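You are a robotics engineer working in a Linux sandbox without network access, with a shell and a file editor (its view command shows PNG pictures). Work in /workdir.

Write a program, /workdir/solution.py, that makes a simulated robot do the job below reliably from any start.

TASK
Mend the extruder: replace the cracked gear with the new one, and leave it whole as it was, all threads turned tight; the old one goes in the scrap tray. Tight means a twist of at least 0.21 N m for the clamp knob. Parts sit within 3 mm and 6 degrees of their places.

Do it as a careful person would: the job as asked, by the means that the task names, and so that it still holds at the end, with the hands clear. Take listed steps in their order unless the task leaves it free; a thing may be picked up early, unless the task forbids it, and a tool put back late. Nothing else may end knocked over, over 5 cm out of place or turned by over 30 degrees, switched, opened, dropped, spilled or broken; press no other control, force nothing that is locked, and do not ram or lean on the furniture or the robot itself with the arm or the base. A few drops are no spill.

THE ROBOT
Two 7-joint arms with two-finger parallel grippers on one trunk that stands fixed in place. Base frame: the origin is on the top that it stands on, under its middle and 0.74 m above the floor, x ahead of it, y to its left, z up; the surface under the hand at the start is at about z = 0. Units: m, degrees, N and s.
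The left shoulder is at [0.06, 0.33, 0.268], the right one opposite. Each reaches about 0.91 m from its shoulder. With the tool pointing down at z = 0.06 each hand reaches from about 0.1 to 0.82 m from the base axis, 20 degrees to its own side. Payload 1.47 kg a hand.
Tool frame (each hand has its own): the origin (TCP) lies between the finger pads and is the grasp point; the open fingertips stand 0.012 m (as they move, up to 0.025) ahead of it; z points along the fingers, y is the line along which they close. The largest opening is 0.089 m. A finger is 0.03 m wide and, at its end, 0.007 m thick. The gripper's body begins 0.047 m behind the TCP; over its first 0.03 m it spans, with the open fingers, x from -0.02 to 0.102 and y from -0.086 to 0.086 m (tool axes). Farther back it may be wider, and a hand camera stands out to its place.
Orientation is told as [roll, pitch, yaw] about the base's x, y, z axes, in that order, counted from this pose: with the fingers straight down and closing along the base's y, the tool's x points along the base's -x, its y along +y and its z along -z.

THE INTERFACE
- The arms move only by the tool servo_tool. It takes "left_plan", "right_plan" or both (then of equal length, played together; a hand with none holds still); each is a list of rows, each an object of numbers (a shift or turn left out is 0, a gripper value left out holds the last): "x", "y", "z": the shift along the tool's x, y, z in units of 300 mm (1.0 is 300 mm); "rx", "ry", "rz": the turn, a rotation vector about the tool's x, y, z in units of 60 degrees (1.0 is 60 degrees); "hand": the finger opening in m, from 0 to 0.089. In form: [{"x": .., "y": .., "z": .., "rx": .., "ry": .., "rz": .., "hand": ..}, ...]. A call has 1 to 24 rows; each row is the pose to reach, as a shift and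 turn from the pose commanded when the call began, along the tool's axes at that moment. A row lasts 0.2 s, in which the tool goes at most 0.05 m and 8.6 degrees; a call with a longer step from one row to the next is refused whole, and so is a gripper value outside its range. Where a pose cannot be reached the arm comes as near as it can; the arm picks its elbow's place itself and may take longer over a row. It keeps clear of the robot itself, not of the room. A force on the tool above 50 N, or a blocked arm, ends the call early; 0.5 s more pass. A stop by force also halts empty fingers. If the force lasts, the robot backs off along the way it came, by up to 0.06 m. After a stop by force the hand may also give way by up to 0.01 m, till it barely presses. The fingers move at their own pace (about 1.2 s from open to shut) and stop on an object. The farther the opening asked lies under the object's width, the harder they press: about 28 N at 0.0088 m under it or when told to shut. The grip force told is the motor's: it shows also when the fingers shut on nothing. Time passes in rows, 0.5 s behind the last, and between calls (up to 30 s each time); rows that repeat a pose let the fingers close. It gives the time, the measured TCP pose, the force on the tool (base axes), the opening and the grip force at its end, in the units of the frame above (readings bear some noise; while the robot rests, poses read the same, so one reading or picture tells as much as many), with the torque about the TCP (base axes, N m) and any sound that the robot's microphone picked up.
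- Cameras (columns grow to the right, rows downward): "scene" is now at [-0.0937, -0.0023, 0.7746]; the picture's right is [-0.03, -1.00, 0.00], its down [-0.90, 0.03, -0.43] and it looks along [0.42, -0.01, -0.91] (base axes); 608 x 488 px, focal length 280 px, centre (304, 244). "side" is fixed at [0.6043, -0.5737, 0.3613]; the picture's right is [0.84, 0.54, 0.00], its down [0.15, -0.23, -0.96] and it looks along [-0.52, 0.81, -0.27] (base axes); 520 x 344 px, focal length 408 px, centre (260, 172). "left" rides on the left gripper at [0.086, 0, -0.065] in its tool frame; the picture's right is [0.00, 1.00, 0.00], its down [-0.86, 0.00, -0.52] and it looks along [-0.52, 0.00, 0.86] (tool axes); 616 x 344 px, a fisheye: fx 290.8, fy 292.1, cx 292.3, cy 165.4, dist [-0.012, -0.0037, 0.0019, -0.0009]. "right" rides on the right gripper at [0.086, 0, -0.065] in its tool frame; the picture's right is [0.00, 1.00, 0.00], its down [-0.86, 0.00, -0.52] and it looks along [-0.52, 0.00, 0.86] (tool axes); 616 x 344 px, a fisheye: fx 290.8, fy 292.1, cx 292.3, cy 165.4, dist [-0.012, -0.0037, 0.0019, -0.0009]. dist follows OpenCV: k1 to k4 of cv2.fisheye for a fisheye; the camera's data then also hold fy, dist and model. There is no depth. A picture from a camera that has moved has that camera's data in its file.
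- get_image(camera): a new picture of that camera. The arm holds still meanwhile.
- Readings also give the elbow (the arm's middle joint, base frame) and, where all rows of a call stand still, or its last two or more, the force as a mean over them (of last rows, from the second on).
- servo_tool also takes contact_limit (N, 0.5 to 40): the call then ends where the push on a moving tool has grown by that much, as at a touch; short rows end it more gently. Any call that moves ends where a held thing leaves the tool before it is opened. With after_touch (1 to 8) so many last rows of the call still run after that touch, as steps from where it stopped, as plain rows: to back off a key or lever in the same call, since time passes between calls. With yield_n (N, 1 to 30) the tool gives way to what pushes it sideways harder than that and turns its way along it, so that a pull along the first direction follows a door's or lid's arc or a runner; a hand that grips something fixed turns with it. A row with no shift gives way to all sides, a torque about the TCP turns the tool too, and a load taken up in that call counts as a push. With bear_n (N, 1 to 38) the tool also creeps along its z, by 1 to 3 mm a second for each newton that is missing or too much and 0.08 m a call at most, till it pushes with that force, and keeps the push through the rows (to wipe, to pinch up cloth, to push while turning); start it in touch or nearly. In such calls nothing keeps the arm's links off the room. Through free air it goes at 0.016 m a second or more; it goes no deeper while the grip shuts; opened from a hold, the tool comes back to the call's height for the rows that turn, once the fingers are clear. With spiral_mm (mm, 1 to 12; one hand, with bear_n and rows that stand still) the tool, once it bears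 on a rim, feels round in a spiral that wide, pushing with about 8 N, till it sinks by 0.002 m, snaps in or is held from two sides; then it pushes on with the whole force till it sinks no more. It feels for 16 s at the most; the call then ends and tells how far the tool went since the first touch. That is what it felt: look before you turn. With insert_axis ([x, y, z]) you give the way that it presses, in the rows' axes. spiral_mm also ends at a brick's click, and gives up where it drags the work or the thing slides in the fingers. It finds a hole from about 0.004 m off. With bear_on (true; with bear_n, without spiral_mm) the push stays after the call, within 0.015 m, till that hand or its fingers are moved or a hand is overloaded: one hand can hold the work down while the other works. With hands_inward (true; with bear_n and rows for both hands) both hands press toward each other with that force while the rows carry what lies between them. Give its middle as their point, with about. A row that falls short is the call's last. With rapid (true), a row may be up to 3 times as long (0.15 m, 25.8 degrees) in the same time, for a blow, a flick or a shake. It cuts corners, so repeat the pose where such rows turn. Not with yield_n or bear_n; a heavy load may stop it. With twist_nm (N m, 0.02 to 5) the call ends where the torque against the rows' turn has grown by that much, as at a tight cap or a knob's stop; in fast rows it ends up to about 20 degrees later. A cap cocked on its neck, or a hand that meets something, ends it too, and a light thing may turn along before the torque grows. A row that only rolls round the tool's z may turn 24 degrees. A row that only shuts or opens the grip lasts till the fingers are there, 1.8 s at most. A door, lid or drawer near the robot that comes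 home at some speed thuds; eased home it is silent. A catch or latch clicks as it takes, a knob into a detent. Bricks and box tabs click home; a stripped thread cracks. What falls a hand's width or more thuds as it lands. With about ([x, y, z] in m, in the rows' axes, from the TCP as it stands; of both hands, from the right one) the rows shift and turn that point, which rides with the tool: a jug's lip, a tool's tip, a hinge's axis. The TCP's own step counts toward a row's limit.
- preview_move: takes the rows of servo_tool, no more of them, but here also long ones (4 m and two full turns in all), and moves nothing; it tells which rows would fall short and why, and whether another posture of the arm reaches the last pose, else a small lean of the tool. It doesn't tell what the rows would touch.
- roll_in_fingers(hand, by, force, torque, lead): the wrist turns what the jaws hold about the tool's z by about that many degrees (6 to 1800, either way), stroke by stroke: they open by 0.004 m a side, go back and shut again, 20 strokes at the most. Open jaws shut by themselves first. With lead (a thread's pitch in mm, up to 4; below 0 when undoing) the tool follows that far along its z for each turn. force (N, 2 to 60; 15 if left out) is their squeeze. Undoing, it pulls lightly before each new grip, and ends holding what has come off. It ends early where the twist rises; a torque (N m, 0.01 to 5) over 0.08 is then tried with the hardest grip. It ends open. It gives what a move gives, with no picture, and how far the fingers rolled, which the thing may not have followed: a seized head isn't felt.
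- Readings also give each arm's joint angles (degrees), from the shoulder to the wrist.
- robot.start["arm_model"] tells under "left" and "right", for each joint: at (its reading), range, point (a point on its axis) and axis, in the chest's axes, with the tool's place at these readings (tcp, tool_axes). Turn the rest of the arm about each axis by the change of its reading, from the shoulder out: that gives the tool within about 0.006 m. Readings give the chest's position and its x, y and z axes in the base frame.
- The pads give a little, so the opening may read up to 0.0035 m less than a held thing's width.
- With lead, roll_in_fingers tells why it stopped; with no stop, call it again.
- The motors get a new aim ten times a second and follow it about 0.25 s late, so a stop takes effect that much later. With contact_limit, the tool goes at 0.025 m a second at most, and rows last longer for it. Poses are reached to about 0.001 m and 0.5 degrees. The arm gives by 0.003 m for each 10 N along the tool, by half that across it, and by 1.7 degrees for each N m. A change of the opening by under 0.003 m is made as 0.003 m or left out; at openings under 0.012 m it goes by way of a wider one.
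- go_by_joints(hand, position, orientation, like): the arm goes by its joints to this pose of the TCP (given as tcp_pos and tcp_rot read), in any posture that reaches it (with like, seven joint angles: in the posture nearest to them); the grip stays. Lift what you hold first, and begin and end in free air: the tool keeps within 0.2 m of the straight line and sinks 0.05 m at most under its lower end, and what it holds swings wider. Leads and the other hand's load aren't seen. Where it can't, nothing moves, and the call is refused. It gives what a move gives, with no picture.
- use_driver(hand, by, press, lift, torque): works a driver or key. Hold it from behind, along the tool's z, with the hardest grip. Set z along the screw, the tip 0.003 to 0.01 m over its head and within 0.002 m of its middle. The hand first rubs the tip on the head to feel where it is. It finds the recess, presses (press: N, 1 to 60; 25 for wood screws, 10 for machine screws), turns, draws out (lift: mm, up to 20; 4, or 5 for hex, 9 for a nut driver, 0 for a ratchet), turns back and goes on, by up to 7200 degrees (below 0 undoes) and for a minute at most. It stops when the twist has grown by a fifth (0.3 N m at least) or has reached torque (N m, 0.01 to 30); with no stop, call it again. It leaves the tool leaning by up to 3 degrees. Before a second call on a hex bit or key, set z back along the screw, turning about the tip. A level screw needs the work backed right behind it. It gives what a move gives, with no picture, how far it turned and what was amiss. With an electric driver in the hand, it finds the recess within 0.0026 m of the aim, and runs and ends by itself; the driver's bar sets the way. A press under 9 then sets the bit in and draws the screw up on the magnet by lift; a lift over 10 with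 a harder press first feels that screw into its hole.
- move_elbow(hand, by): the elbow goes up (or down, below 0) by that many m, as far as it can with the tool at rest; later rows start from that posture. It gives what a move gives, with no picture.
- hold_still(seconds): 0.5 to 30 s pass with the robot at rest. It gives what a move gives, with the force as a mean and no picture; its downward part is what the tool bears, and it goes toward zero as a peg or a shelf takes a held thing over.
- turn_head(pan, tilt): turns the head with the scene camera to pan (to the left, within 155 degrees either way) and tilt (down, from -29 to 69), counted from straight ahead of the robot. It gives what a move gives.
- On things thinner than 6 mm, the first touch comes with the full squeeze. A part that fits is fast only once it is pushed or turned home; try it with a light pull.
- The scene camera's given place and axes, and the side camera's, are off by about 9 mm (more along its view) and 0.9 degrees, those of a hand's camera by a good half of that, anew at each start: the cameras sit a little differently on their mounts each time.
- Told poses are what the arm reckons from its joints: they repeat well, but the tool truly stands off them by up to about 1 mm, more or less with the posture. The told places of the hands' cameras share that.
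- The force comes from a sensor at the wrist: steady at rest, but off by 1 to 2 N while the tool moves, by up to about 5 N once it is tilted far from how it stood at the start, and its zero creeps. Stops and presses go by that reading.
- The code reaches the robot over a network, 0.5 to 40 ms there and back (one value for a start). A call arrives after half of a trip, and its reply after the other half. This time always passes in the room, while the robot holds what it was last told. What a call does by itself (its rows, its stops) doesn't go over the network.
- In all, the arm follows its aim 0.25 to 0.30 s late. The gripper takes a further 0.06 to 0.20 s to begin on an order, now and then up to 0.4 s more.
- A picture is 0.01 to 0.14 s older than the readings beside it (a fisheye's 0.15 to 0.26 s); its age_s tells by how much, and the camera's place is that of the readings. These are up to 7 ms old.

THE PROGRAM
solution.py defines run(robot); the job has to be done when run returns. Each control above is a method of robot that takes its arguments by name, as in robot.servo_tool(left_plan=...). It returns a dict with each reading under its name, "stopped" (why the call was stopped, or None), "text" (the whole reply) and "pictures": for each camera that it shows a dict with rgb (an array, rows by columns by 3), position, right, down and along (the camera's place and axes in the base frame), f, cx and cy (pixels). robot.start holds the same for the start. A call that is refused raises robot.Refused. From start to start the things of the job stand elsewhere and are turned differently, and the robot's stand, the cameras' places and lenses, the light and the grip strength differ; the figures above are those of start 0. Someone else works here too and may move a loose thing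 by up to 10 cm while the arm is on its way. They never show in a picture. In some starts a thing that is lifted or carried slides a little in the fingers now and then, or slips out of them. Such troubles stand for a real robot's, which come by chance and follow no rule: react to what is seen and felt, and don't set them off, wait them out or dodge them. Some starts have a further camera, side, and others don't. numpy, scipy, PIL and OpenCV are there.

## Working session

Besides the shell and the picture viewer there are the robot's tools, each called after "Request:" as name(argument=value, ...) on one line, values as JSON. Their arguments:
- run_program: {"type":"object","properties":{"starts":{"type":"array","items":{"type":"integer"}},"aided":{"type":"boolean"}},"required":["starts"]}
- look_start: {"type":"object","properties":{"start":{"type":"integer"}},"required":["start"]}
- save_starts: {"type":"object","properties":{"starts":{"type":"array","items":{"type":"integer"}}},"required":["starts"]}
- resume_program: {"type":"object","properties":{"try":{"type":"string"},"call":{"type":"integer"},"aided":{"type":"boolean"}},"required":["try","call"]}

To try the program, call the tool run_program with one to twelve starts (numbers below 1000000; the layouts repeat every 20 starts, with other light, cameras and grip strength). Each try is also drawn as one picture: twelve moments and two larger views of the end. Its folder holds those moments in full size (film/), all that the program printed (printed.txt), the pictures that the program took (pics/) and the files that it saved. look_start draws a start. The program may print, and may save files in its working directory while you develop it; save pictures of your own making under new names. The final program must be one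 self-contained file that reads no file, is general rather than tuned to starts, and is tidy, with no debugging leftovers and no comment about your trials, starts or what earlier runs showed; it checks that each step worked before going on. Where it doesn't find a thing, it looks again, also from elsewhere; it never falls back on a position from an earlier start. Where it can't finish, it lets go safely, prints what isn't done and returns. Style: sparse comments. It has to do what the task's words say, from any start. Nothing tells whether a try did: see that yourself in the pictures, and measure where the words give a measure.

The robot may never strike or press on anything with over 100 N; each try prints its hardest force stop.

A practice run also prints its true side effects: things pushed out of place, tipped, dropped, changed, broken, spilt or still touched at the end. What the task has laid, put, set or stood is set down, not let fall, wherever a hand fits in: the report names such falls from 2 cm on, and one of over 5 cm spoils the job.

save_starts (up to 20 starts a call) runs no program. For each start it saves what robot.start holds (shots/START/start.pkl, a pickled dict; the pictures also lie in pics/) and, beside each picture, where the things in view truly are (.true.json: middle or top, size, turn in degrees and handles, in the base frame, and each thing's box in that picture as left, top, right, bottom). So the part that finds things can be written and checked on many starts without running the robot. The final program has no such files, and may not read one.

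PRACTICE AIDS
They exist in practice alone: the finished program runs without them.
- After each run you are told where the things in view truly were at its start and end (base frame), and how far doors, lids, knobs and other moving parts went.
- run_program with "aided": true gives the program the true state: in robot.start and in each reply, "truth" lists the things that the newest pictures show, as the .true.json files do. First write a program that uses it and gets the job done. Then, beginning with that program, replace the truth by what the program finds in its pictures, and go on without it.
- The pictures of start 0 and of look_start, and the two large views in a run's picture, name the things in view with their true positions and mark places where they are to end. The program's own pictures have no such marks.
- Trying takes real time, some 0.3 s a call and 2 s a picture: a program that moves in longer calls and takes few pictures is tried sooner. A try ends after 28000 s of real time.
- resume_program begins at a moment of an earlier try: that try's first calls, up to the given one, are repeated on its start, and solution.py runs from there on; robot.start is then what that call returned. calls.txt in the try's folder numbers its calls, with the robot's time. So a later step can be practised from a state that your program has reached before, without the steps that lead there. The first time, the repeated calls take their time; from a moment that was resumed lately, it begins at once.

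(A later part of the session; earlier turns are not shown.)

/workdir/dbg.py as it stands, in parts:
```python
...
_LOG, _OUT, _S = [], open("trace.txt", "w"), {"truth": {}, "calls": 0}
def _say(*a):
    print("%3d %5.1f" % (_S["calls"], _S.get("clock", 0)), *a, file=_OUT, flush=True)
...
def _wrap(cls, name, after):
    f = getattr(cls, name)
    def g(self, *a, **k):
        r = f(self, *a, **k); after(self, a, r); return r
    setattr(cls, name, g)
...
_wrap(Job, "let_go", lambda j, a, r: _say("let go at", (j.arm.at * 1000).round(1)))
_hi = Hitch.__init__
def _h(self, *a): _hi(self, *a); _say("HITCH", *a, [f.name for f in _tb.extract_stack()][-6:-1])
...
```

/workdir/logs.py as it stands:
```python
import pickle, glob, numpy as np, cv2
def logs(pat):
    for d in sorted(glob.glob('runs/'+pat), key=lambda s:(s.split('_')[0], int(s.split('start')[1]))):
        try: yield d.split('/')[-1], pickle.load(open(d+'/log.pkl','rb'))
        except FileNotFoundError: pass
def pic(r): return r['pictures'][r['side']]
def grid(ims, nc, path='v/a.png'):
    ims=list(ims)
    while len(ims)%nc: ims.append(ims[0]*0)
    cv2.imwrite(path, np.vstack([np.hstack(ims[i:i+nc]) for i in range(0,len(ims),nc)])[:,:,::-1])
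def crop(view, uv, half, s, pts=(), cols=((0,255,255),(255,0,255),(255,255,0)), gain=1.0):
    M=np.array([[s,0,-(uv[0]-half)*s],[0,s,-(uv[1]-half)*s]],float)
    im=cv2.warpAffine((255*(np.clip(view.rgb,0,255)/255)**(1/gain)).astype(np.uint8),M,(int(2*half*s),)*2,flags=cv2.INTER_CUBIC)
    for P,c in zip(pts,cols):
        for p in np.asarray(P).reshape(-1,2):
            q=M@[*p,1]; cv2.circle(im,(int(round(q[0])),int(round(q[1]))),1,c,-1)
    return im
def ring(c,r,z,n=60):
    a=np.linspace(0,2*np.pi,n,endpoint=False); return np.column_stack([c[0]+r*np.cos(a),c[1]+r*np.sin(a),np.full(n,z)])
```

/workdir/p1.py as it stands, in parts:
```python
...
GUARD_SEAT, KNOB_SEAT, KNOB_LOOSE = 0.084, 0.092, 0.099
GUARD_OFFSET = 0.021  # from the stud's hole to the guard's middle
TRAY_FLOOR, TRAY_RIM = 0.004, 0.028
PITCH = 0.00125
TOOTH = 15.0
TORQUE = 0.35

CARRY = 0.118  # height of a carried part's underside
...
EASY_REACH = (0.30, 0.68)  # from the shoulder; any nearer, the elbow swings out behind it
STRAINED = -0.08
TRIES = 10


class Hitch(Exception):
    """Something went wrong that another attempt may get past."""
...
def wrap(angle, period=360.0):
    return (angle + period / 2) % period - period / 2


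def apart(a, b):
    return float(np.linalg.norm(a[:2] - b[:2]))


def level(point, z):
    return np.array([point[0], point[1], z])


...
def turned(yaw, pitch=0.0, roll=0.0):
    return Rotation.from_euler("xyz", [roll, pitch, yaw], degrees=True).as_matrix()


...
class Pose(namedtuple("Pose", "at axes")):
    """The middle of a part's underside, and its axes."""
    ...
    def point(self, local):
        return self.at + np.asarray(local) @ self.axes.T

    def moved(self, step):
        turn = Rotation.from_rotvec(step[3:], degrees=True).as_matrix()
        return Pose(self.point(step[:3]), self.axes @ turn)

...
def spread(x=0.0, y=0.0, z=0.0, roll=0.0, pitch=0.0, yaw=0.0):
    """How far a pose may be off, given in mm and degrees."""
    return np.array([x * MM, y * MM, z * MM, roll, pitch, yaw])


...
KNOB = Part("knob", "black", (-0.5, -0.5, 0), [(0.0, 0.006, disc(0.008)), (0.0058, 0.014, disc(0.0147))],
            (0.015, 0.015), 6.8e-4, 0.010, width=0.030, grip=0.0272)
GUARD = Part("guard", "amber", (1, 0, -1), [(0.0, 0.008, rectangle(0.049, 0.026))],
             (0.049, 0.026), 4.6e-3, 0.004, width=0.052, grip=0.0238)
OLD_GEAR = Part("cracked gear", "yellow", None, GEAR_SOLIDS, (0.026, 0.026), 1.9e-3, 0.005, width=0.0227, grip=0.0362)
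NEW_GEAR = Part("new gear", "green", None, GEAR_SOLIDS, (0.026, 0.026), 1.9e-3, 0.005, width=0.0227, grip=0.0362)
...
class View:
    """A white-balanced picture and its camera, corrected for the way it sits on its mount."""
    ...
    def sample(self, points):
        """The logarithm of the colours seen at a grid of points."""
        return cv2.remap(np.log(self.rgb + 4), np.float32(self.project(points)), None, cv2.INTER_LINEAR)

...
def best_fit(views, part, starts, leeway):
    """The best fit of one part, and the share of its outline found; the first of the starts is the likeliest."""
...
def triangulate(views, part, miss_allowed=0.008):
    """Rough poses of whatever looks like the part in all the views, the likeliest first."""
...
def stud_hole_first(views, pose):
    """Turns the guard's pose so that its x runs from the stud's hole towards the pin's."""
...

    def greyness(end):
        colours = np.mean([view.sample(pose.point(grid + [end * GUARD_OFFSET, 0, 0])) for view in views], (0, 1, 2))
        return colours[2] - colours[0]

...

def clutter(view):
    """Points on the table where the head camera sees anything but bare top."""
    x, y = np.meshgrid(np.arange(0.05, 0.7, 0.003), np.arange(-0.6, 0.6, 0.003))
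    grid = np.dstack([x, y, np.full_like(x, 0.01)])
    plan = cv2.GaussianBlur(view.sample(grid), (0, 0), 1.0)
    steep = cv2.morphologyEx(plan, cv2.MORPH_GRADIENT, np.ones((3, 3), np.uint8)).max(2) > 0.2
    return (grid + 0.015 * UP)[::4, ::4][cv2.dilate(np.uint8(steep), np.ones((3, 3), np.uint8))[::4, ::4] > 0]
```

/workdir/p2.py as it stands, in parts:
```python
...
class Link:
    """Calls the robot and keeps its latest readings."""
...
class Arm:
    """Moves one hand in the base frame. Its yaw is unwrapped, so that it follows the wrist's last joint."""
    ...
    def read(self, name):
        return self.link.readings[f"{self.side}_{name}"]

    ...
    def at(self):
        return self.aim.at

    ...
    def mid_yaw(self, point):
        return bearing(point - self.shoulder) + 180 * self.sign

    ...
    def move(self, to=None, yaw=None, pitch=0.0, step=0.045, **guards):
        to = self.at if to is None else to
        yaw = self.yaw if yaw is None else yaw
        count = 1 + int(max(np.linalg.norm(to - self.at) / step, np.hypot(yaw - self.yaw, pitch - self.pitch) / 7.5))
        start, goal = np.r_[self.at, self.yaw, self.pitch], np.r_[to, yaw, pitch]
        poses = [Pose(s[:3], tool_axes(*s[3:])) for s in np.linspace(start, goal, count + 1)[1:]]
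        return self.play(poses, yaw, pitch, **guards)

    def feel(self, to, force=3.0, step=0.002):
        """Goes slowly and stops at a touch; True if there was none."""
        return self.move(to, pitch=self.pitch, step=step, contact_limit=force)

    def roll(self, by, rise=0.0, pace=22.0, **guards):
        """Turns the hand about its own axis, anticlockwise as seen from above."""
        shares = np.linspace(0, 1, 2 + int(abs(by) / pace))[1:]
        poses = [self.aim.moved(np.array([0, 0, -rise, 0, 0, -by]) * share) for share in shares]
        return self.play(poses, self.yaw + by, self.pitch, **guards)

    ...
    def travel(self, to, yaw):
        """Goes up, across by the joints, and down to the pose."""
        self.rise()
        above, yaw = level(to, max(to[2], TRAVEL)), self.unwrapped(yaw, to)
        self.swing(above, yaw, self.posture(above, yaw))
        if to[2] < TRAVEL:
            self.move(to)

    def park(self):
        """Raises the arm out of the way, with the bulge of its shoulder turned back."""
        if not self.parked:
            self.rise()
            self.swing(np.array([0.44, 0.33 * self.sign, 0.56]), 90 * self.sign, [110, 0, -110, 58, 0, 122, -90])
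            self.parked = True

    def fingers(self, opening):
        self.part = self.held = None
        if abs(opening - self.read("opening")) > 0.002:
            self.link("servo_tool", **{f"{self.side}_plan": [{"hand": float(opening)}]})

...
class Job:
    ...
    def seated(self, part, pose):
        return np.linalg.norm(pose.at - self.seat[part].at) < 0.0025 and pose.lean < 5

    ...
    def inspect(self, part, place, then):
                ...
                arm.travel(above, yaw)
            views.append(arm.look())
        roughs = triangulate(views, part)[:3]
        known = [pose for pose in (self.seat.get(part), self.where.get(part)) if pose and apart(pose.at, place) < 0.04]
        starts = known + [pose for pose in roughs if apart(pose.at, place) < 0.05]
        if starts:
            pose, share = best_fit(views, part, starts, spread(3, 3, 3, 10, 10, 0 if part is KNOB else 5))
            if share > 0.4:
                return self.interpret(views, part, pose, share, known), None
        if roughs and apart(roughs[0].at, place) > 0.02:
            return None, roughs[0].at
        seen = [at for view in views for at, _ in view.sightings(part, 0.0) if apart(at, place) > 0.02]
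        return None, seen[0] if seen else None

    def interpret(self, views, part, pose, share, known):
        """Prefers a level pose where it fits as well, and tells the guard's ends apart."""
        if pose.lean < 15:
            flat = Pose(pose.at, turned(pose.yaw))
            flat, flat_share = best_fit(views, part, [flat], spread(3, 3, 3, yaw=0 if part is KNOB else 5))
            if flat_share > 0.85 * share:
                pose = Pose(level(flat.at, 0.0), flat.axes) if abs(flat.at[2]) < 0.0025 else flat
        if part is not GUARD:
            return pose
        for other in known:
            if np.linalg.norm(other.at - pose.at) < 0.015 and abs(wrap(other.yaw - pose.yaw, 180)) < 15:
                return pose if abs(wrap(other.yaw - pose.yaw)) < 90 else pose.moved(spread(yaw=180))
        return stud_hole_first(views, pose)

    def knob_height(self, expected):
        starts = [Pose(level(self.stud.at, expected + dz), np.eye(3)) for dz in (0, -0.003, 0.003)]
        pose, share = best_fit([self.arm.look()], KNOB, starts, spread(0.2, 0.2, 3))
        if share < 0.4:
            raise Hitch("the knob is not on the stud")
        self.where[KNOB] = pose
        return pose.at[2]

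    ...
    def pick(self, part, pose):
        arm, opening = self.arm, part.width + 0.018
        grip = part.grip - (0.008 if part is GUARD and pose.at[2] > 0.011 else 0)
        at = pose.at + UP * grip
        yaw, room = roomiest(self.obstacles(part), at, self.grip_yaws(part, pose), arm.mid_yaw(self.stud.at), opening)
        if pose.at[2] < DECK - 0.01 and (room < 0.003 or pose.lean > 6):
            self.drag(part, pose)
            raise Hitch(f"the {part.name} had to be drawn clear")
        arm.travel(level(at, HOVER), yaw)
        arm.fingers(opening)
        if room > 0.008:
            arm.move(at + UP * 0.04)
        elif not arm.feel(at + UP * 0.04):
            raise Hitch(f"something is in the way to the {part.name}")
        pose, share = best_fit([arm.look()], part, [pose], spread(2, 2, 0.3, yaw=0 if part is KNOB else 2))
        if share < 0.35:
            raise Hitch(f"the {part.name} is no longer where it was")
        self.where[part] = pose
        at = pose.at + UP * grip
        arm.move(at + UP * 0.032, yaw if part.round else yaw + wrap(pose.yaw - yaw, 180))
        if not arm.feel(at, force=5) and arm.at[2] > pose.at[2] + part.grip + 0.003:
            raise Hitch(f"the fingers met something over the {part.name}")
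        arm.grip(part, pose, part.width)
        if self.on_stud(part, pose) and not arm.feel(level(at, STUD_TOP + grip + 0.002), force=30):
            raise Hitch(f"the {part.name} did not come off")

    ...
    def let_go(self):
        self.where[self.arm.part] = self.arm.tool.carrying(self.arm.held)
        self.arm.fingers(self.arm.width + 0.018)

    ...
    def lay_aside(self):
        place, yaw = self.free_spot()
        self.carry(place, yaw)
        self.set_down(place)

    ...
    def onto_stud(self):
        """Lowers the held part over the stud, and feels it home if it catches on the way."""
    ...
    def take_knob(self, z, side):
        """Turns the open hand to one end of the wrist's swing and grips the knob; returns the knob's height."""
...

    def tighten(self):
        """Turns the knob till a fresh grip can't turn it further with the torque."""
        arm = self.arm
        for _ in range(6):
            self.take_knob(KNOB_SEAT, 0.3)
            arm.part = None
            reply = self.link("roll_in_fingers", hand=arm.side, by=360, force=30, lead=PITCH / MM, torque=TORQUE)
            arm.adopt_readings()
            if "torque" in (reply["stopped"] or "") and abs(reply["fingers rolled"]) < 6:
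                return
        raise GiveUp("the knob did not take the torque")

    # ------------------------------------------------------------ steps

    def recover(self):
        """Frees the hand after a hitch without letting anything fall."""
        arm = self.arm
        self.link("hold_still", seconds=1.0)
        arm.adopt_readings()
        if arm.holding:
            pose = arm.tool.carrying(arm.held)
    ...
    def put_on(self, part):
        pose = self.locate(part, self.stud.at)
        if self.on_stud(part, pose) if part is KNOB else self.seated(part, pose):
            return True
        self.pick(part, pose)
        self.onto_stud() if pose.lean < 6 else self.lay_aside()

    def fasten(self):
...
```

```bash
cd /workdir; cat > t.py <<'EOF'
from logs import *
for name, L in logs('02[157]_*'):
    out=[]
    for e in L:
        if 'tighten' in e['who'] or 'screw_down' in e['who']:
            o=[o for o in e['truth'] if o['name']=='clamp knob']
            if o: out.append(('T' if 'tighten' in e['who'] else 's')+'%d'%o[0]['yaw'])
    o=[o for o in L[-1]['truth'] or [] if o['name']=='clamp knob']
    import re
    tr=open('runs/'+name+'/trace.txt').read()
    if out: print(name, ' '.join(out[-8:]), 'end', o and o[0]['yaw'], re.findall(r'rolled ([\d.]+)',tr))
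EOF
python3 t.py; sed -n 1,5p runs/027_start18/printed.txt
```

```text
Stopped: the knob did not take the torque. Not done: screw the knob on tight.
```

```bash
cd /workdir; cat > t.py <<'EOF'
from logs import *
import re
for name, L in logs('02[157]_*'):
    out=[]
    for e in L:
        if 'take_knob' in e['who']:
            o=[o for o in e['truth'] if o['name']=='clamp knob']
            if o: out.append('%d:%d'%(e['call'],o[0]['yaw']))
    o=[o for o in L[-1]['truth'] or [] if o['name']=='clamp knob']
    tr=open('runs/'+name+'/trace.txt').read()
    r=re.findall(r'rolled ([\d.]+)',tr)
    if r: print(name, ' '.join(x.split(':')[1] for x in out[-len(r)-1:]), 'end', o and o[0]['yaw'], r)
EOF
python3 t.py
```

```text
021_start1 -176 32 end 20.0 ['10.0']
021_start3 -121 86 end 77.0 ['20.0']
021_start4 -105 100 90 89 end 89.0 ['90.0', '90.0', '1.0']
021_start5 -107 103 end 93.0 ['10.0']
021_start8 176 88 76 end 77.0 ['90.0', '0.0']
021_start9 -108 93 86 82 end 82.0 ['90.0', '90.0', '1.0']
021_start10 173 84 end 75.0 ['1.0']
021_start11 -104 100 end 91.0 ['9.0']
021_start12 7 -112 end -118.0 ['9.0']
025_start0 -171 33 end 29.0 ['1.0']
025_start2 -105 102 91 end 96.0 ['9.0', '1.0']
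025_start6 164 40 21 13 13 end 13.0 ['360.0', '360.0', '12.0', '1.0']
025_start7 -171 39 30 28 27 end 30.0 ['10.0', '11.0', '12.0', '1.0']
025_start13 -102 97 end 97.0 ['1.0']
025_start14 -103 105 81 81 end 81.0 ['360.0', '30.0', '1.0']
025_start15 -98 107 93 end 93.0 ['360.0', '1.0']
025_start16 -121 87 74 74 71 end 71.0 ['27.0', '241.0', '360.0', '1.0']
025_start17 -178 41 28 end 31.0 ['9.0', '1.0']
027_start4 -59 134 end 124.0 ['1.0']
027_start5 -107 103 87 84 84 82 end 82.0 ['360.0', '214.0', '193.0', '360.0', '1.0']
027_start8 -180 61 end 60.0 ['0.0']
027_start12 44 -115 -125 end -125.0 ['360.0', '0.0']
027_start14 -109 100 81 79 77 end 78.0 ['234.0', '360.0', '231.0', '1.0']
027_start18 171 89 80 79 79 80 73 end 73.0 ['21.0', '11.0', '11.0', '242.0', '360.0', '243.0']
```

```bash
cd /workdir; for s in 18 14 5 4; do grep -B7 -m1 roll_in runs/027_start$s/calls.txt | tr '\n' ';'; echo; done; cat > exp2.py <<'EOF'

def run(robot):
    link = Link(robot); link("hold_still", seconds=0.5)
    arm = min((Arm(link, s) for s in ("left", "right")), key=lambda a: a.at[2])
    out = []
    def rd(tag):
        out.append("%s:%.2f/%.1f" % (tag, arm.read("ft_torque")[2], arm.read("opening") * 1000))
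    rd("0")
    for k in range(30):
        arm.roll(-2); rd("%.0f" % arm.read("tcp_rot")[2])
    print(arm.read("finger_force"), *out)
EOF
cat p1.py p2.py exp2.py > solution.py
```

```text
372 511.2 s servo_tool;373 512.4 s servo_tool;374 513.1 s servo_tool;375 514.1 s hold_still;376 514.1 s get_image;377 515.0 s servo_tool;378 516.3 s servo_tool;379 529.8 s roll_in_fingers;
373 544.9 s servo_tool;374 546.1 s servo_tool;375 547.3 s servo_tool;376 548.3 s hold_still;377 548.4 s get_image;378 549.3 s servo_tool;379 550.7 s servo_tool;380 589.0 s roll_in_fingers;
376 539.3 s servo_tool;377 540.4 s servo_tool;378 541.6 s servo_tool;379 542.6 s hold_still;380 542.6 s get_image;381 543.5 s servo_tool;382 545.0 s servo_tool;383 569.1 s roll_in_fingers;
379 561.5 s servo_tool;380 562.7 s servo_tool;381 564.1 s servo_tool;382 565.2 s hold_still;383 565.2 s get_image;384 566.1 s servo_tool;385 567.5 s servo_tool;386 579.7 s roll_in_fingers;
```

Request:
resume_program(try="027_start18", call=378, aided=true)

```text
start 18: the program ran to its end; ended at 540 s after 31 calls; force stops 0; side effects: ex nut is still touched; picture: runs/028_start18/film.png
truly, at the start (base frame, m): new gear middle [0.391, -0.209, 0.012], turned 69.0 degrees; gear guard middle [0.32, -0.061, 0.088], turned -90.0 degrees; clamp knob middle [0.32, -0.082, 0.099], turned -90.0 degrees; cracked gear middle [0.32, -0.082, 0.072], turned -82.0 degrees; scrap top [0.33, 0.13, 0.004], turned -90.0 degrees; scrap tray middle [0.33, 0.13, 0.014], turned -90.0 degrees; stepper driver middle [0.31, -0.415, 0.012], turned 90.0 degrees; wireless module middle [0.375, -0.41, 0.007], turned -84.0 degrees; stepper driver middle [0.25, -0.415, 0.012], turned 0.0 degrees
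truly, at the end (base frame, m): new gear middle [0.32, -0.082, 0.072], turned 66.0 degrees; gear guard middle [0.32, -0.061, 0.088], turned -90.0 degrees; clamp knob middle [0.32, -0.082, 0.099], turned 75.0 degrees; cracked gear middle [0.328, 0.131, 0.016], turned -87.0 degrees; scrap top [0.33, 0.13, 0.004], turned -90.0 degrees; scrap tray middle [0.33, 0.13, 0.014], turned -90.0 degrees; stepper driver middle [0.31, -0.415, 0.012], turned 90.0 degrees; wireless module middle [0.375, -0.41, 0.007], turned -84.0 degrees; stepper driver middle [0.25, -0.415, 0.012], turned 0.0 degrees; stepper driver middle [0.31, -0.475, 0.012], turned -98.0 degrees; stepper driver middle [0.37, -0.475, 0.012], turned -78.0 degrees; stepper driver middle [0.25, -0.475, 0.012], turned -90.0 degrees
28.1 0:-0.01/29.6 -99:0.16/29.6 -101:0.16/29.6 -103:0.25/29.6 -105:0.28/29.6 -107:0.27/29.6 -109:0.26/29.6 -111:0.24/30.0 -113:0.29/30.0 -115:0.28/30.0 -117:0.26/30.0 -119:0.27/30.0 -121:0.23/30.0 -123:0.31/29.6 -125:0.27/29.6 -126:0.31/29.6 -129:0.37/30.0 -131:0.43/30.0 -133:0.32/30.0 -135:0.33/30.0 -137:0.29/30.0 -139:0.17/30.0 -141:0.36/29.6 -143:0.38/29.6 -145:0.38/30.0 -147:0.39/30.0 -149:0.32/30.0 -151:0.27/30.0 -153:0.20/30.0 -155:0.25/30.0 -157:0.28/29.6
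```

```bash
cd /workdir; cat > exp2.py <<'EOF'

def run(robot):
    link = Link(robot); link("hold_still", seconds=0.5)
    arm = min((Arm(link, s) for s in ("left", "right")), key=lambda a: a.at[2])
    out = []
    def rd(tag):
        link("hold_still", seconds=0.5)
        t = arm.read("ft_torque")[2]
        r = link("get_image", camera=arm.side)
        o = [o for o in r["truth"] if o["name"] == "clamp knob"][0]
        out.append("%s%.0f:%.0f:%.2f" % (tag, arm.read("tcp_rot")[2], o["yaw"], t))
    def flush(): print(*out); out.clear()
    rd("")
    arm.fingers(0.044); rd("open"); arm.fingers(0); rd("shut")
    for k in range(14): arm.roll(2); rd("")
    flush()
    for k in range(26): arm.roll(-2); rd("")
    flush()
    arm.fingers(0.044); rd("open"); arm.fingers(0); rd("shut")
    for k in range(14): arm.roll(2); rd("")
    flush()
EOF
cat p1.py p2.py exp2.py > solution.py
```

```text
(no output)
```

Request:
resume_program(try="027_start18", call=378, aided=true)

```text
start 18: the program ran to its end; ended at 623 s after 177 calls; force stops 0; side effects: ex nut is still touched; picture: runs/029_start18/film.png
truly, at the start (base frame, m): new gear middle [0.391, -0.209, 0.012], turned 69.0 degrees; gear guard middle [0.32, -0.061, 0.088], turned -90.0 degrees; clamp knob middle [0.32, -0.082, 0.099], turned -90.0 degrees; cracked gear middle [0.32, -0.082, 0.072], turned -82.0 degrees; scrap top [0.33, 0.13, 0.004], turned -90.0 degrees; scrap tray middle [0.33, 0.13, 0.014], turned -90.0 degrees; stepper driver middle [0.31, -0.415, 0.012], turned 90.0 degrees; wireless module middle [0.375, -0.41, 0.007], turned -84.0 degrees; stepper driver middle [0.25, -0.415, 0.012], turned 0.0 degrees
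truly, at the end (base frame, m): new gear middle [0.32, -0.082, 0.072], turned 66.0 degrees; gear guard middle [0.319, -0.061, 0.088], turned -90.0 degrees; clamp knob middle [0.32, -0.082, 0.099], turned 105.0 degrees; cracked gear middle [0.328, 0.131, 0.016], turned -87.0 degrees; scrap top [0.33, 0.13, 0.004], turned -90.0 degrees; scrap tray middle [0.33, 0.13, 0.014], turned -90.0 degrees; stepper driver middle [0.31, -0.415, 0.012], turned 90.0 degrees; wireless module middle [0.375, -0.41, 0.007], turned -84.0 degrees; stepper driver middle [0.25, -0.415, 0.012], turned 0.0 degrees; stepper driver middle [0.31, -0.475, 0.012], turned -98.0 degrees; stepper driver middle [0.37, -0.475, 0.012], turned -78.0 degrees; stepper driver middle [0.25, -0.475, 0.012], turned -90.0 degrees
-97:89:0.05 open-97:89:-0.01 shut-97:89:-0.03 -96:90:-0.03 -94:92:-0.02 -92:94:-0.03 -90:96:-0.03 -88:98:0.00 -86:100:-0.03 -84:102:-0.02 -82:104:-0.03 -80:106:-0.02 -77:109:-0.04 -75:111:-0.03 -74:112:-0.03 -72:114:-0.03 -69:116:-0.04
-71:115:0.02 -73:113:0.01 -75:111:0.01 -77:109:0.02 -79:107:0.02 -81:105:0.03 -83:103:0.04 -85:101:0.03 -87:99:0.02 -89:97:0.02 -91:95:0.02 -93:93:0.01 -95:91:0.04 -97:89:0.06 -99:87:0.06 -101:85:0.08 -103:83:0.19 -105:82:0.14 -107:81:0.23 -109:80:0.16 -111:80:0.24 -113:79:0.14 -115:78:0.21 -117:78:0.12 -119:78:0.16 -121:78:0.15
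open-121:78:-0.01 shut-121:78:0.04 -120:79:-0.17 -118:81:-0.14 -116:83:-0.09 -114:84:-0.14 -112:86:-0.05 -110:89:0.00 -108:90:-0.06 -106:93:0.00 -104:94:-0.02 -102:97:-0.02 -100:99:-0.01 -98:101:-0.01 -96:103:-0.02 -94:105:-0.01
```

```bash
cd /workdir; cat > exp2.py <<'EOF'

def run(robot):
    link = Link(robot); link("hold_still", seconds=0.5)
    arm = min((Arm(link, s) for s in ("left", "right")), key=lambda a: a.at[2])
    out = []
    def rd(tag):
        t = arm.read("ft_torque")[2]
        link("hold_still", seconds=0.5)
        t2 = arm.read("ft_torque")[2]
        r = link("get_image", camera=arm.side)
        o = [o for o in r["truth"] if o["name"] == "clamp knob"][0]
        out.append("%s%.0f:%.0f:%.2f/%.2f" % (tag, arm.read("tcp_rot")[2], o["yaw"], t, t2))
    def flush(): print(*out); out.clear()
    rd("")
    for k in range(10): arm.roll(2); rd("")
    flush()
    for k in range(22): arm.roll(-2); rd("")
    flush()
    arm.fingers(0.044); rd("open"); arm.fingers(0); rd("shut")
    for k in range(14): arm.roll(2); rd("")
    flush()
EOF
cat p1.py p2.py exp2.py > solution.py; sed -n 40,50p runs/027_start4/calls.txt | tr '\n' ';'; grep "knob z" runs/027_start4/trace.txt | head -2
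```

```text
40 55.1 s servo_tool;41 57.5 s go_by_joints;42 58.5 s servo_tool;43 60.0 s servo_tool;44 61.1 s hold_still;45 61.1 s get_image;46 64.4 s servo_tool;47 65.8 s servo_tool;48 68.8 s servo_tool;49 69.9 s servo_tool;50 72.9 s servo_tool; 45  61.1    knob z 91.9 1.23 [0.092, 0.106]
 52  73.9    knob z 93.1 1.23 [0.093, 0.107]
```

Request:
resume_program(try="027_start4", call=385, aided=true)

```text
start 4: the program ran to its end; ended at 658 s after 147 calls; force stops 0; side effects: ex nut is still touched; picture: runs/030_start4/film.png
truly, at the start (base frame, m): new gear middle [0.389, -0.047, 0.012], turned 151.0 degrees; gear guard middle [0.32, 0.089, 0.088], turned -90.0 degrees; clamp knob middle [0.32, 0.068, 0.099], turned -90.0 degrees; cracked gear middle [0.32, 0.068, 0.072], turned -82.0 degrees; scrap top [0.33, 0.28, 0.004], turned -90.0 degrees; scrap tray middle [0.33, 0.28, 0.014], turned -90.0 degrees; wireless module middle [0.375, -0.26, 0.007], turned -84.0 degrees; stepper driver middle [0.31, -0.265, 0.012], turned 90.0 degrees; stepper driver middle [0.37, -0.325, 0.012], turned -78.0 degrees; stepper driver middle [0.31, -0.325, 0.012], turned -98.0 degrees; stepper driver middle [0.25, -0.265, 0.012], turned 0.0 degrees; stepper driver middle [0.25, -0.325, 0.012], turned -90.0 degrees
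truly, at the end (base frame, m): new gear middle [0.32, 0.068, 0.072], turned 156.0 degrees; gear guard middle [0.32, 0.09, 0.088], turned -90.0 degrees; clamp knob middle [0.32, 0.068, 0.099], turned 132.0 degrees; cracked gear middle [0.329, 0.28, 0.016], turned -74.0 degrees; scrap top [0.33, 0.28, 0.004], turned -90.0 degrees; scrap tray middle [0.33, 0.28, 0.014], turned -90.0 degrees; stepper driver middle [0.31, -0.265, 0.012], turned 90.0 degrees; wireless module middle [0.375, -0.26, 0.007], turned -84.0 degrees; stepper driver middle [0.25, -0.265, 0.012], turned 0.0 degrees; stepper driver middle [0.31, -0.325, 0.012], turned -98.0 degrees; stepper driver middle [0.37, -0.325, 0.012], turned -78.0 degrees; stepper driver middle [0.25, -0.325, 0.012], turned -90.0 degrees
-84:134:-0.06/-0.03 -82:136:-0.16/-0.04 -80:137:-0.13/-0.05 -78:139:-0.09/0.00 -76:141:0.00/0.00 -74:143:-0.01/0.01 -72:145:-0.02/0.00 -70:147:-0.03/-0.02 -68:149:-0.02/-0.01 -66:151:-0.02/0.01 -64:153:0.01/0.03
-66:151:0.03/0.03 -68:149:0.01/0.02 -70:147:0.03/0.02 -72:145:0.04/0.02 -74:143:0.03/0.00 -76:141:0.04/0.04 -78:139:0.07/-0.02 -80:137:0.13/0.07 -82:135:0.17/0.15 -83:133:0.25/0.13 -86:131:0.29/0.15 -87:130:0.31/0.26 -90:128:0.37/0.30 -91:127:0.32/0.04 -94:126:0.34/0.06 -95:125:0.41/0.33 -98:124:0.34/0.34 -99:123:0.37/0.34 -101:122:0.43/0.23 -104:121:0.42/0.32 -105:121:0.39/0.32 -108:121:0.22/0.25
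open-108:121:0.01/0.01 shut-108:121:-0.14/-0.02 -106:121:-0.31/-0.04 -104:121:-0.30/-0.21 -102:122:-0.26/-0.12 -100:122:-0.25/-0.19 -98:122:-0.27/0.07 -96:122:-0.26/-0.22 -94:123:-0.30/0.00 -92:123:-0.31/-0.01 -90:124:-0.33/-0.13 -88:125:-0.34/-0.17 -86:126:-0.31/-0.05 -84:128:-0.22/-0.05 -82:130:-0.26/-0.19 -80:132:-0.24/-0.11
```

```bash
cd /workdir; cat p1.py p2.py > full.py; cat > t.py <<'EOF'
from logs import *
from full import *
N = {KNOB: "clamp knob", GUARD: "gear guard", OLD_GEAR: "cracked gear", NEW_GEAR: "new gear"}
def pairs(pat):
    for name, L in logs(pat):
        I=[e for e in L if 'inspect' in e['who']]
        for a,b in zip(I[::2],I[1::2]):
            yield name,a,b
def greys(views,pose):
    grid = np.stack(np.meshgrid(*[np.linspace(-0.003, 0.003, 7)] * 2, [0.007]), -1)[:, :, 0]
    def g(x):
        c = np.mean([view.sample(pose.point(grid + [x, 0, 0])) for view in views], (0, 1, 2)); return c[2]-c[0]
    return np.round([g(-0.021)-g(0.021), g(0.039)-g(-0.039)],2)
if __name__=="__main__":
  for pat in ('027_*','026_start5','025_start18','025_start14'):
    seen=set()
    for name,a,b in pairs(pat):
        o=[o for o in b['truth'] if o['name']=='gear guard']
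        tcp=np.array(b['read'][[k for k in b['read'] if k.endswith('tcp_pos')][0]])
        if not o or apart(np.array(o[0]['centre']),tcp)>0.012: continue
        o=o[0]; key=(name,tuple(np.round(o['centre'],2)))
        if key in seen: continue
        seen.add(key)
        views=[View(e['pic'],e['mount'],e['bias']) for e in (a,b)]
        r=triangulate(views,GUARD)
        if not r: print(name,'no rough'); continue
        pose,share=best_fit(views,GUARD,r[:1],spread(3,3,3,10,10,5))
        flat,fs=best_fit(views,GUARD,[Pose(pose.at,turned(pose.yaw))],spread(3,3,3,yaw=5))
        p=pose if abs(wrap(pose.yaw-o['yaw']-180))<90 else pose.moved(spread(yaw=180))
        print(name,b['call'],o['centre'][2],'tilt',o['tilt'],'lean %.1f share %.2f flat %.2f z %.1f'%(pose.lean,share,fs,flat.at[2]*1000),greys(views,p))
EOF
python3 t.py
```

```text
027_start4 131 0.088 tilt 0 lean 0.3 share 1.36 flat 1.36 z 84.2 [0.61 1.08]
027_start4 157 0.018 tilt 0 lean 4.1 share 1.63 flat 1.63 z 13.3 [0.74 0.38]
027_start5 131 0.088 tilt 0 lean 0.3 share 1.38 flat 1.38 z 84.4 [0.64 0.93]
027_start5 157 0.018 tilt 0 lean 2.9 share 1.51 flat 1.52 z 13.8 [0.8  0.25]
027_start8 132 0.088 tilt 0 lean 0.5 share 1.36 flat 1.33 z 84.7 [0.7 0.7]
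027_start8 158 0.018 tilt 0 lean 4.8 share 1.61 flat 1.56 z 13.2 [0.62 0.48]
027_start12 131 0.088 tilt 0 lean 0.4 share 1.29 flat 1.27 z 84.1 [0.54 0.66]
027_start12 157 0.018 tilt 0 lean 4.1 share 1.56 flat 1.30 z 13.6 [0.57 0.45]
027_start14 131 0.088 tilt 0 lean 0.2 share 1.30 flat 1.33 z 84.1 [0.47 1.12]
027_start14 157 0.018 tilt 0 lean 3.3 share 1.26 flat 1.13 z 13.4 [0.58 0.29]
027_start18 131 0.088 tilt 0 lean 0.2 share 1.43 flat 1.43 z 84.1 [0.72 0.68]
027_start18 157 0.018 tilt 0 lean 3.3 share 1.17 flat 1.10 z 13.9 [0.64 0.43]
026_start5 133 0.088 tilt 0 lean 0.2 share 1.37 flat 1.36 z 84.7 [0.59 0.9 ]
026_start5 186 0.008 tilt 6 lean 6.8 share 1.46 flat 1.50 z 4.2 [0.54 0.4 ]
025_start18 131 0.088 tilt 0 lean 0.1 share 1.30 flat 1.30 z 84.2 [0.8  0.68]
025_start18 162 0.004 tilt 0 lean 3.4 share 1.23 flat 1.23 z -0.1 [0.4  0.27]
025_start14 131 0.088 tilt 0 lean 0.2 share 1.21 flat 1.19 z 84.3 [0.53 1.15]
025_start14 157 0.004 tilt 0 lean 6.1 share 1.61 flat 1.45 z -0.2 [0.41 0.25]
025_start14 270 0.004 tilt 0 lean 2.5 share 1.48 flat 1.60 z -0.3 [0.42 0.16]
025_start14 317 0.004 tilt 180 lean 4.6 share 1.22 flat 1.07 z -0.2 [0.44 0.18]
```

```bash
cd /workdir; cat > ed.py <<'EOF'
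class F:
    def __init__(s, p): s.p, s.s = p, open(p).read()
    def sub(s, a, b):
        assert s.s.count(a) == 1, (s.s.count(a), a)
        s.s = s.s.replace(a, b); s.save()
    def between(s, a, b, new):
        i = s.s.index(a); j = s.s.index(b, i)
        s.s = s.s[:i] + new + s.s[j:]; s.save()
    def save(s): open(s.p, 'w').write(s.s)
EOF
python3 - <<'EOF'
from ed import F
f=F('p1.py')
f.sub("TORQUE = 0.35\n", "TORQUE_SOUGHT, TORQUE_ENOUGH = 0.35, 0.25  # N m\n")
f.sub("GUARD_OFFSET = 0.021  # from the stud's hole to the guard's middle\n", "GUARD_OFFSET, PIN_OFFSET = 0.021, 0.039  # from the guard's middle to its two holes\n")
f.sub("STRAINED = -0.08\n", "STRAINED = -0.08\nASKEW = 10.0\n")
f.between("    def greyness(end):", "def clutter", '''    def greyness(x):
        colours = np.mean([view.sample(pose.point(grid + [x, 0, 0])) for view in views], (0, 1, 2))
        return colours[2] - colours[0]

    evidence = sum(greyness(hole) - greyness(-hole) for hole in (-GUARD_OFFSET, PIN_OFFSET))
    return pose if evidence > 0 else pose.moved(spread(yaw=180))


''')
f=F('p2.py')
f.sub("return self.interpret(views, part, pose, share, known), None", "return self.interpret(views, part, pose, share), None")
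f.between("    def interpret(self", "    def knob_height", '''    def interpret(self, views, part, pose, share):
        """Prefers a level pose where it fits about as well, and tells the guard's ends apart."""
        if pose.lean < 15:
            flat = Pose(pose.at, turned(pose.yaw))
            flat, flat_share = best_fit(views, part, [flat], spread(3, 3, 3, yaw=0 if part is KNOB else 5))
            if flat_share > 0.75 * share:
                pose = Pose(level(flat.at, 0.0), flat.axes) if abs(flat.at[2]) < 0.0025 else flat
        if part is not GUARD:
            return pose
        if self.seated(GUARD, pose):
            return pose if abs(wrap(self.seat[GUARD].yaw - pose.yaw)) < 90 else pose.moved(spread(yaw=180))
        return stud_hole_first(views, pose)

''')
f.sub("(room < 0.003 or pose.lean > 6)", "(room < 0.003 or pose.lean > ASKEW)")
f.sub("        self.onto_stud() if pose.lean < 6 else self.lay_aside()\n", "        if pose.lean > ASKEW:\n            self.lay_aside()\n        else:\n            self.onto_stud()\n")
f.between("    def tighten(self):", "    # ------------------------------------------------------------ steps", '''    def tighten(self):
        """Turns the knob in small steps till it has borne the torque three times; the fingers may slip on it."""
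        arm, highest = self.arm, [0.0] * 3
        self.take_knob(KNOB_SEAT, 1)
        for _ in range(100):
            arm.roll(-2.5)
            highest = sorted(highest + [arm.read("ft_torque")[2]])[1:]
            if highest[0] > TORQUE_SOUGHT:
                break
        self.let_go()
        if highest[0] < TORQUE_ENOUGH:
            raise Hitch("the knob is not tight yet")

''')
f=F('dbg.py')
f.sub('''_hi = Hitch.__init__''', '''_roll = Arm.roll
def _r(self, by, *a, **k):
    r = _roll(self, by, *a, **k)
    if by == -2.5: _S.setdefault("tq", []).append("%.2f" % self.read("ft_torque")[2])
    return r
Arm.roll = _r
_wrap(Job, "tighten", lambda j, a, r: _say("TIGHT from", _S["truth"].get("clamp knob", {}).get("yaw"), *_S.pop("tq", [])))
_hi = Hitch.__init__''')
EOF
cat p1.py p2.py dbg.py > solution.py; python3 -c "import solution"; rm -f trace.txt; python3 - <<'EOF'
from logs import *
print([ (e['read'][[k for k in e['read'] if 'torque' in k][0]]) for n,L in logs('027_*') for e in L[-4:-2]])
EOF
```

```text
[[-0.01, 0.05, 0.01], [0.01, 0.01, 0.0], [0.01, 0.03, -0.03], [0.03, 0.02, -0.03], [-0.02, 0.08, 0.0], [-0.09, 0.11, -0.01], [-0.13, 0.15, 0.0], [-0.14, 0.16, -0.01], [0.06, 0.02, -0.02], [0.06, 0.0, -0.02], [-0.01, 0.06, 0.0], [0.01, 0.06, 0.0]]
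```

```bash
cd /workdir; cat > exp2.py <<'EOF'

def run(robot):
    link = Link(robot)
    left, arm = [Arm(link, s) for s in ("left", "right")]
    left.park()
    at = np.array([0.52, -0.12, 0.12])
    arm.travel(at, arm.mid_yaw(at)); arm.fingers(0.04)
    for p in (0, -20, -30, -35, -40, -45, 40, 60, 66, 72, 78):
        arm.move(level(at, 0.16), pitch=arm.pitch); arm.move(level(at, 0.16), pitch=p); arm.move(level(at, 0.075), pitch=p)
        arm.feel(level(at, 0.0), force=4)
        print(p, round(arm.at[2] * 1000, 1), "fingers alone", round(25 * np.cos(np.radians(p)) + 15 * abs(np.sin(np.radians(p))), 1), arm.read("force"), arm.read("ft_torque"), arm.read("joint angles"), arm.read("elbow"))
EOF
cat p1.py p2.py exp2.py > solution.py
```

```text
(no output)
```

Request:
run_program(starts=[0], aided=true)

```text
start 0: the program ran to its end; ended at 109 s after 53 calls; force stops 0; side effects: none; picture: runs/031_start0/film.png
truly, at the start (base frame, m): new gear middle [0.21, -0.185, 0.012], turned 141.0 degrees; gear guard middle [0.27, 0.039, 0.088], turned -90.0 degrees; clamp knob middle [0.27, 0.018, 0.099], turned -90.0 degrees; cracked gear middle [0.27, 0.018, 0.072], turned -82.0 degrees; scrap top [0.28, 0.23, 0.004], turned -90.0 degrees; scrap tray middle [0.28, 0.23, 0.014], turned -90.0 degrees; wireless module middle [0.325, -0.31, 0.007], turned -84.0 degrees; stepper driver middle [0.26, -0.315, 0.012], turned 90.0 degrees; stepper driver middle [0.32, -0.375, 0.012], turned -78.0 degrees; stepper driver middle [0.2, -0.315, 0.012], turned 0.0 degrees; stepper driver middle [0.26, -0.375, 0.012], turned -98.0 degrees
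truly, at the end (base frame, m): new gear middle [0.21, -0.185, 0.012], turned 141.0 degrees; gear guard middle [0.27, 0.039, 0.088], turned -90.0 degrees; clamp knob middle [0.27, 0.018, 0.099], turned -90.0 degrees; cracked gear middle [0.27, 0.018, 0.072], turned -82.0 degrees; scrap top [0.28, 0.23, 0.004], turned -90.0 degrees; wireless module middle [0.325, -0.31, 0.007], turned -85.0 degrees; stepper driver middle [0.26, -0.315, 0.012], turned 90.0 degrees; stepper driver middle [0.32, -0.375, 0.012], turned -78.0 degrees; stepper driver middle [0.26, -0.375, 0.012], turned -98.0 degrees; stepper driver middle [0.2, -0.315, 0.012], turned 0.0 degrees; stepper driver middle [0.2, -0.375, 0.012], turned -90.0 degrees; scrap tray middle [0.28, 0.23, 0.014], turned -90.0 degrees; leaflet middle [0.549, -0.56, 0.133], turned -90.0 degrees
0 24.5 fingers alone 25.0 [-0.1, 0.0, 0.6] [0.0, 0.02, 0.0] [25.3, 25.2, -0.7, 120.6, 0.3, 33.9, -0.6] [0.2161, -0.2569, 0.5111]
-20 27.7 fingers alone 28.6 [-1.0, 0.5, 1.0] [-0.06, -0.18, 0.03] [24.3, 37.2, 0.3, 97.1, -0.3, 65.6, -0.1] [0.2592, -0.24, 0.4701]
-30 28.7 fingers alone 29.2 [-1.1, 0.3, 1.0] [-0.02, -0.18, 0.06] [23.8, 46.1, 1.0, 82.5, -0.8, 81.5, 0.2] [0.2863, -0.229, 0.433]
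-35 28.6 fingers alone 29.1 [-1.7, 0.4, 1.0] [-0.02, -0.25, 0.09] [23.6, 51.4, 1.6, 74.1, -1.2, 89.6, 0.6] [0.2991, -0.2239, 0.4099]
-40 28.2 fingers alone 28.8 [-2.2, 0.5, 1.1] [-0.06, -0.24, 0.12] [23.4, 57.4, 2.0, 64.7, -1.5, 98.1, 0.6] [0.312, -0.219, 0.382]
-45 27.6 fingers alone 28.3 [-2.2, 0.8, 0.7] [-0.1, -0.21, 0.16] [23.5, 64.7, 2.2, 52.8, -1.7, 107.5, 0.7] [0.323, -0.2141, 0.3458]
40 28.4 fingers alone 28.8 [1.5, -2.1, 1.1] [0.2, 0.24, 0.24] [22.2, 27.8, 3.0, 147.5, 2.2, -35.4, -2.5] [0.228, -0.258, 0.503]
60 25.3 fingers alone 25.5 [1.8, -4.0, 1.6] [0.24, 0.23, 0.52] [21.2, 45.9, 3.3, 145.8, 0.5, -71.5, -3.0] [0.2891, -0.238, 0.434]
66 23.8 fingers alone 23.9 [2.0, -4.6, 1.4] [0.23, 0.23, 0.66] [20.5, 52.6, 3.6, 142.8, -0.9, -81.3, -3.5] [0.3069, -0.234, 0.4051]
72 40.7 fingers alone 22.0 [2.3, -4.7, 0.6] [0.17, 0.19, 0.75] [19.9, 55.1, 3.7, 141.4, -2.2, -88.7, -4.1] [0.3131, -0.2352, 0.3932]
78 79.5 fingers alone 19.9 [1.9, -5.2, 0.3] [0.14, 0.11, 0.82] [19.5, 52.2, 4.7, 143.1, -3.0, -93.1, -4.5] [0.307, -0.2382, 0.406]
```

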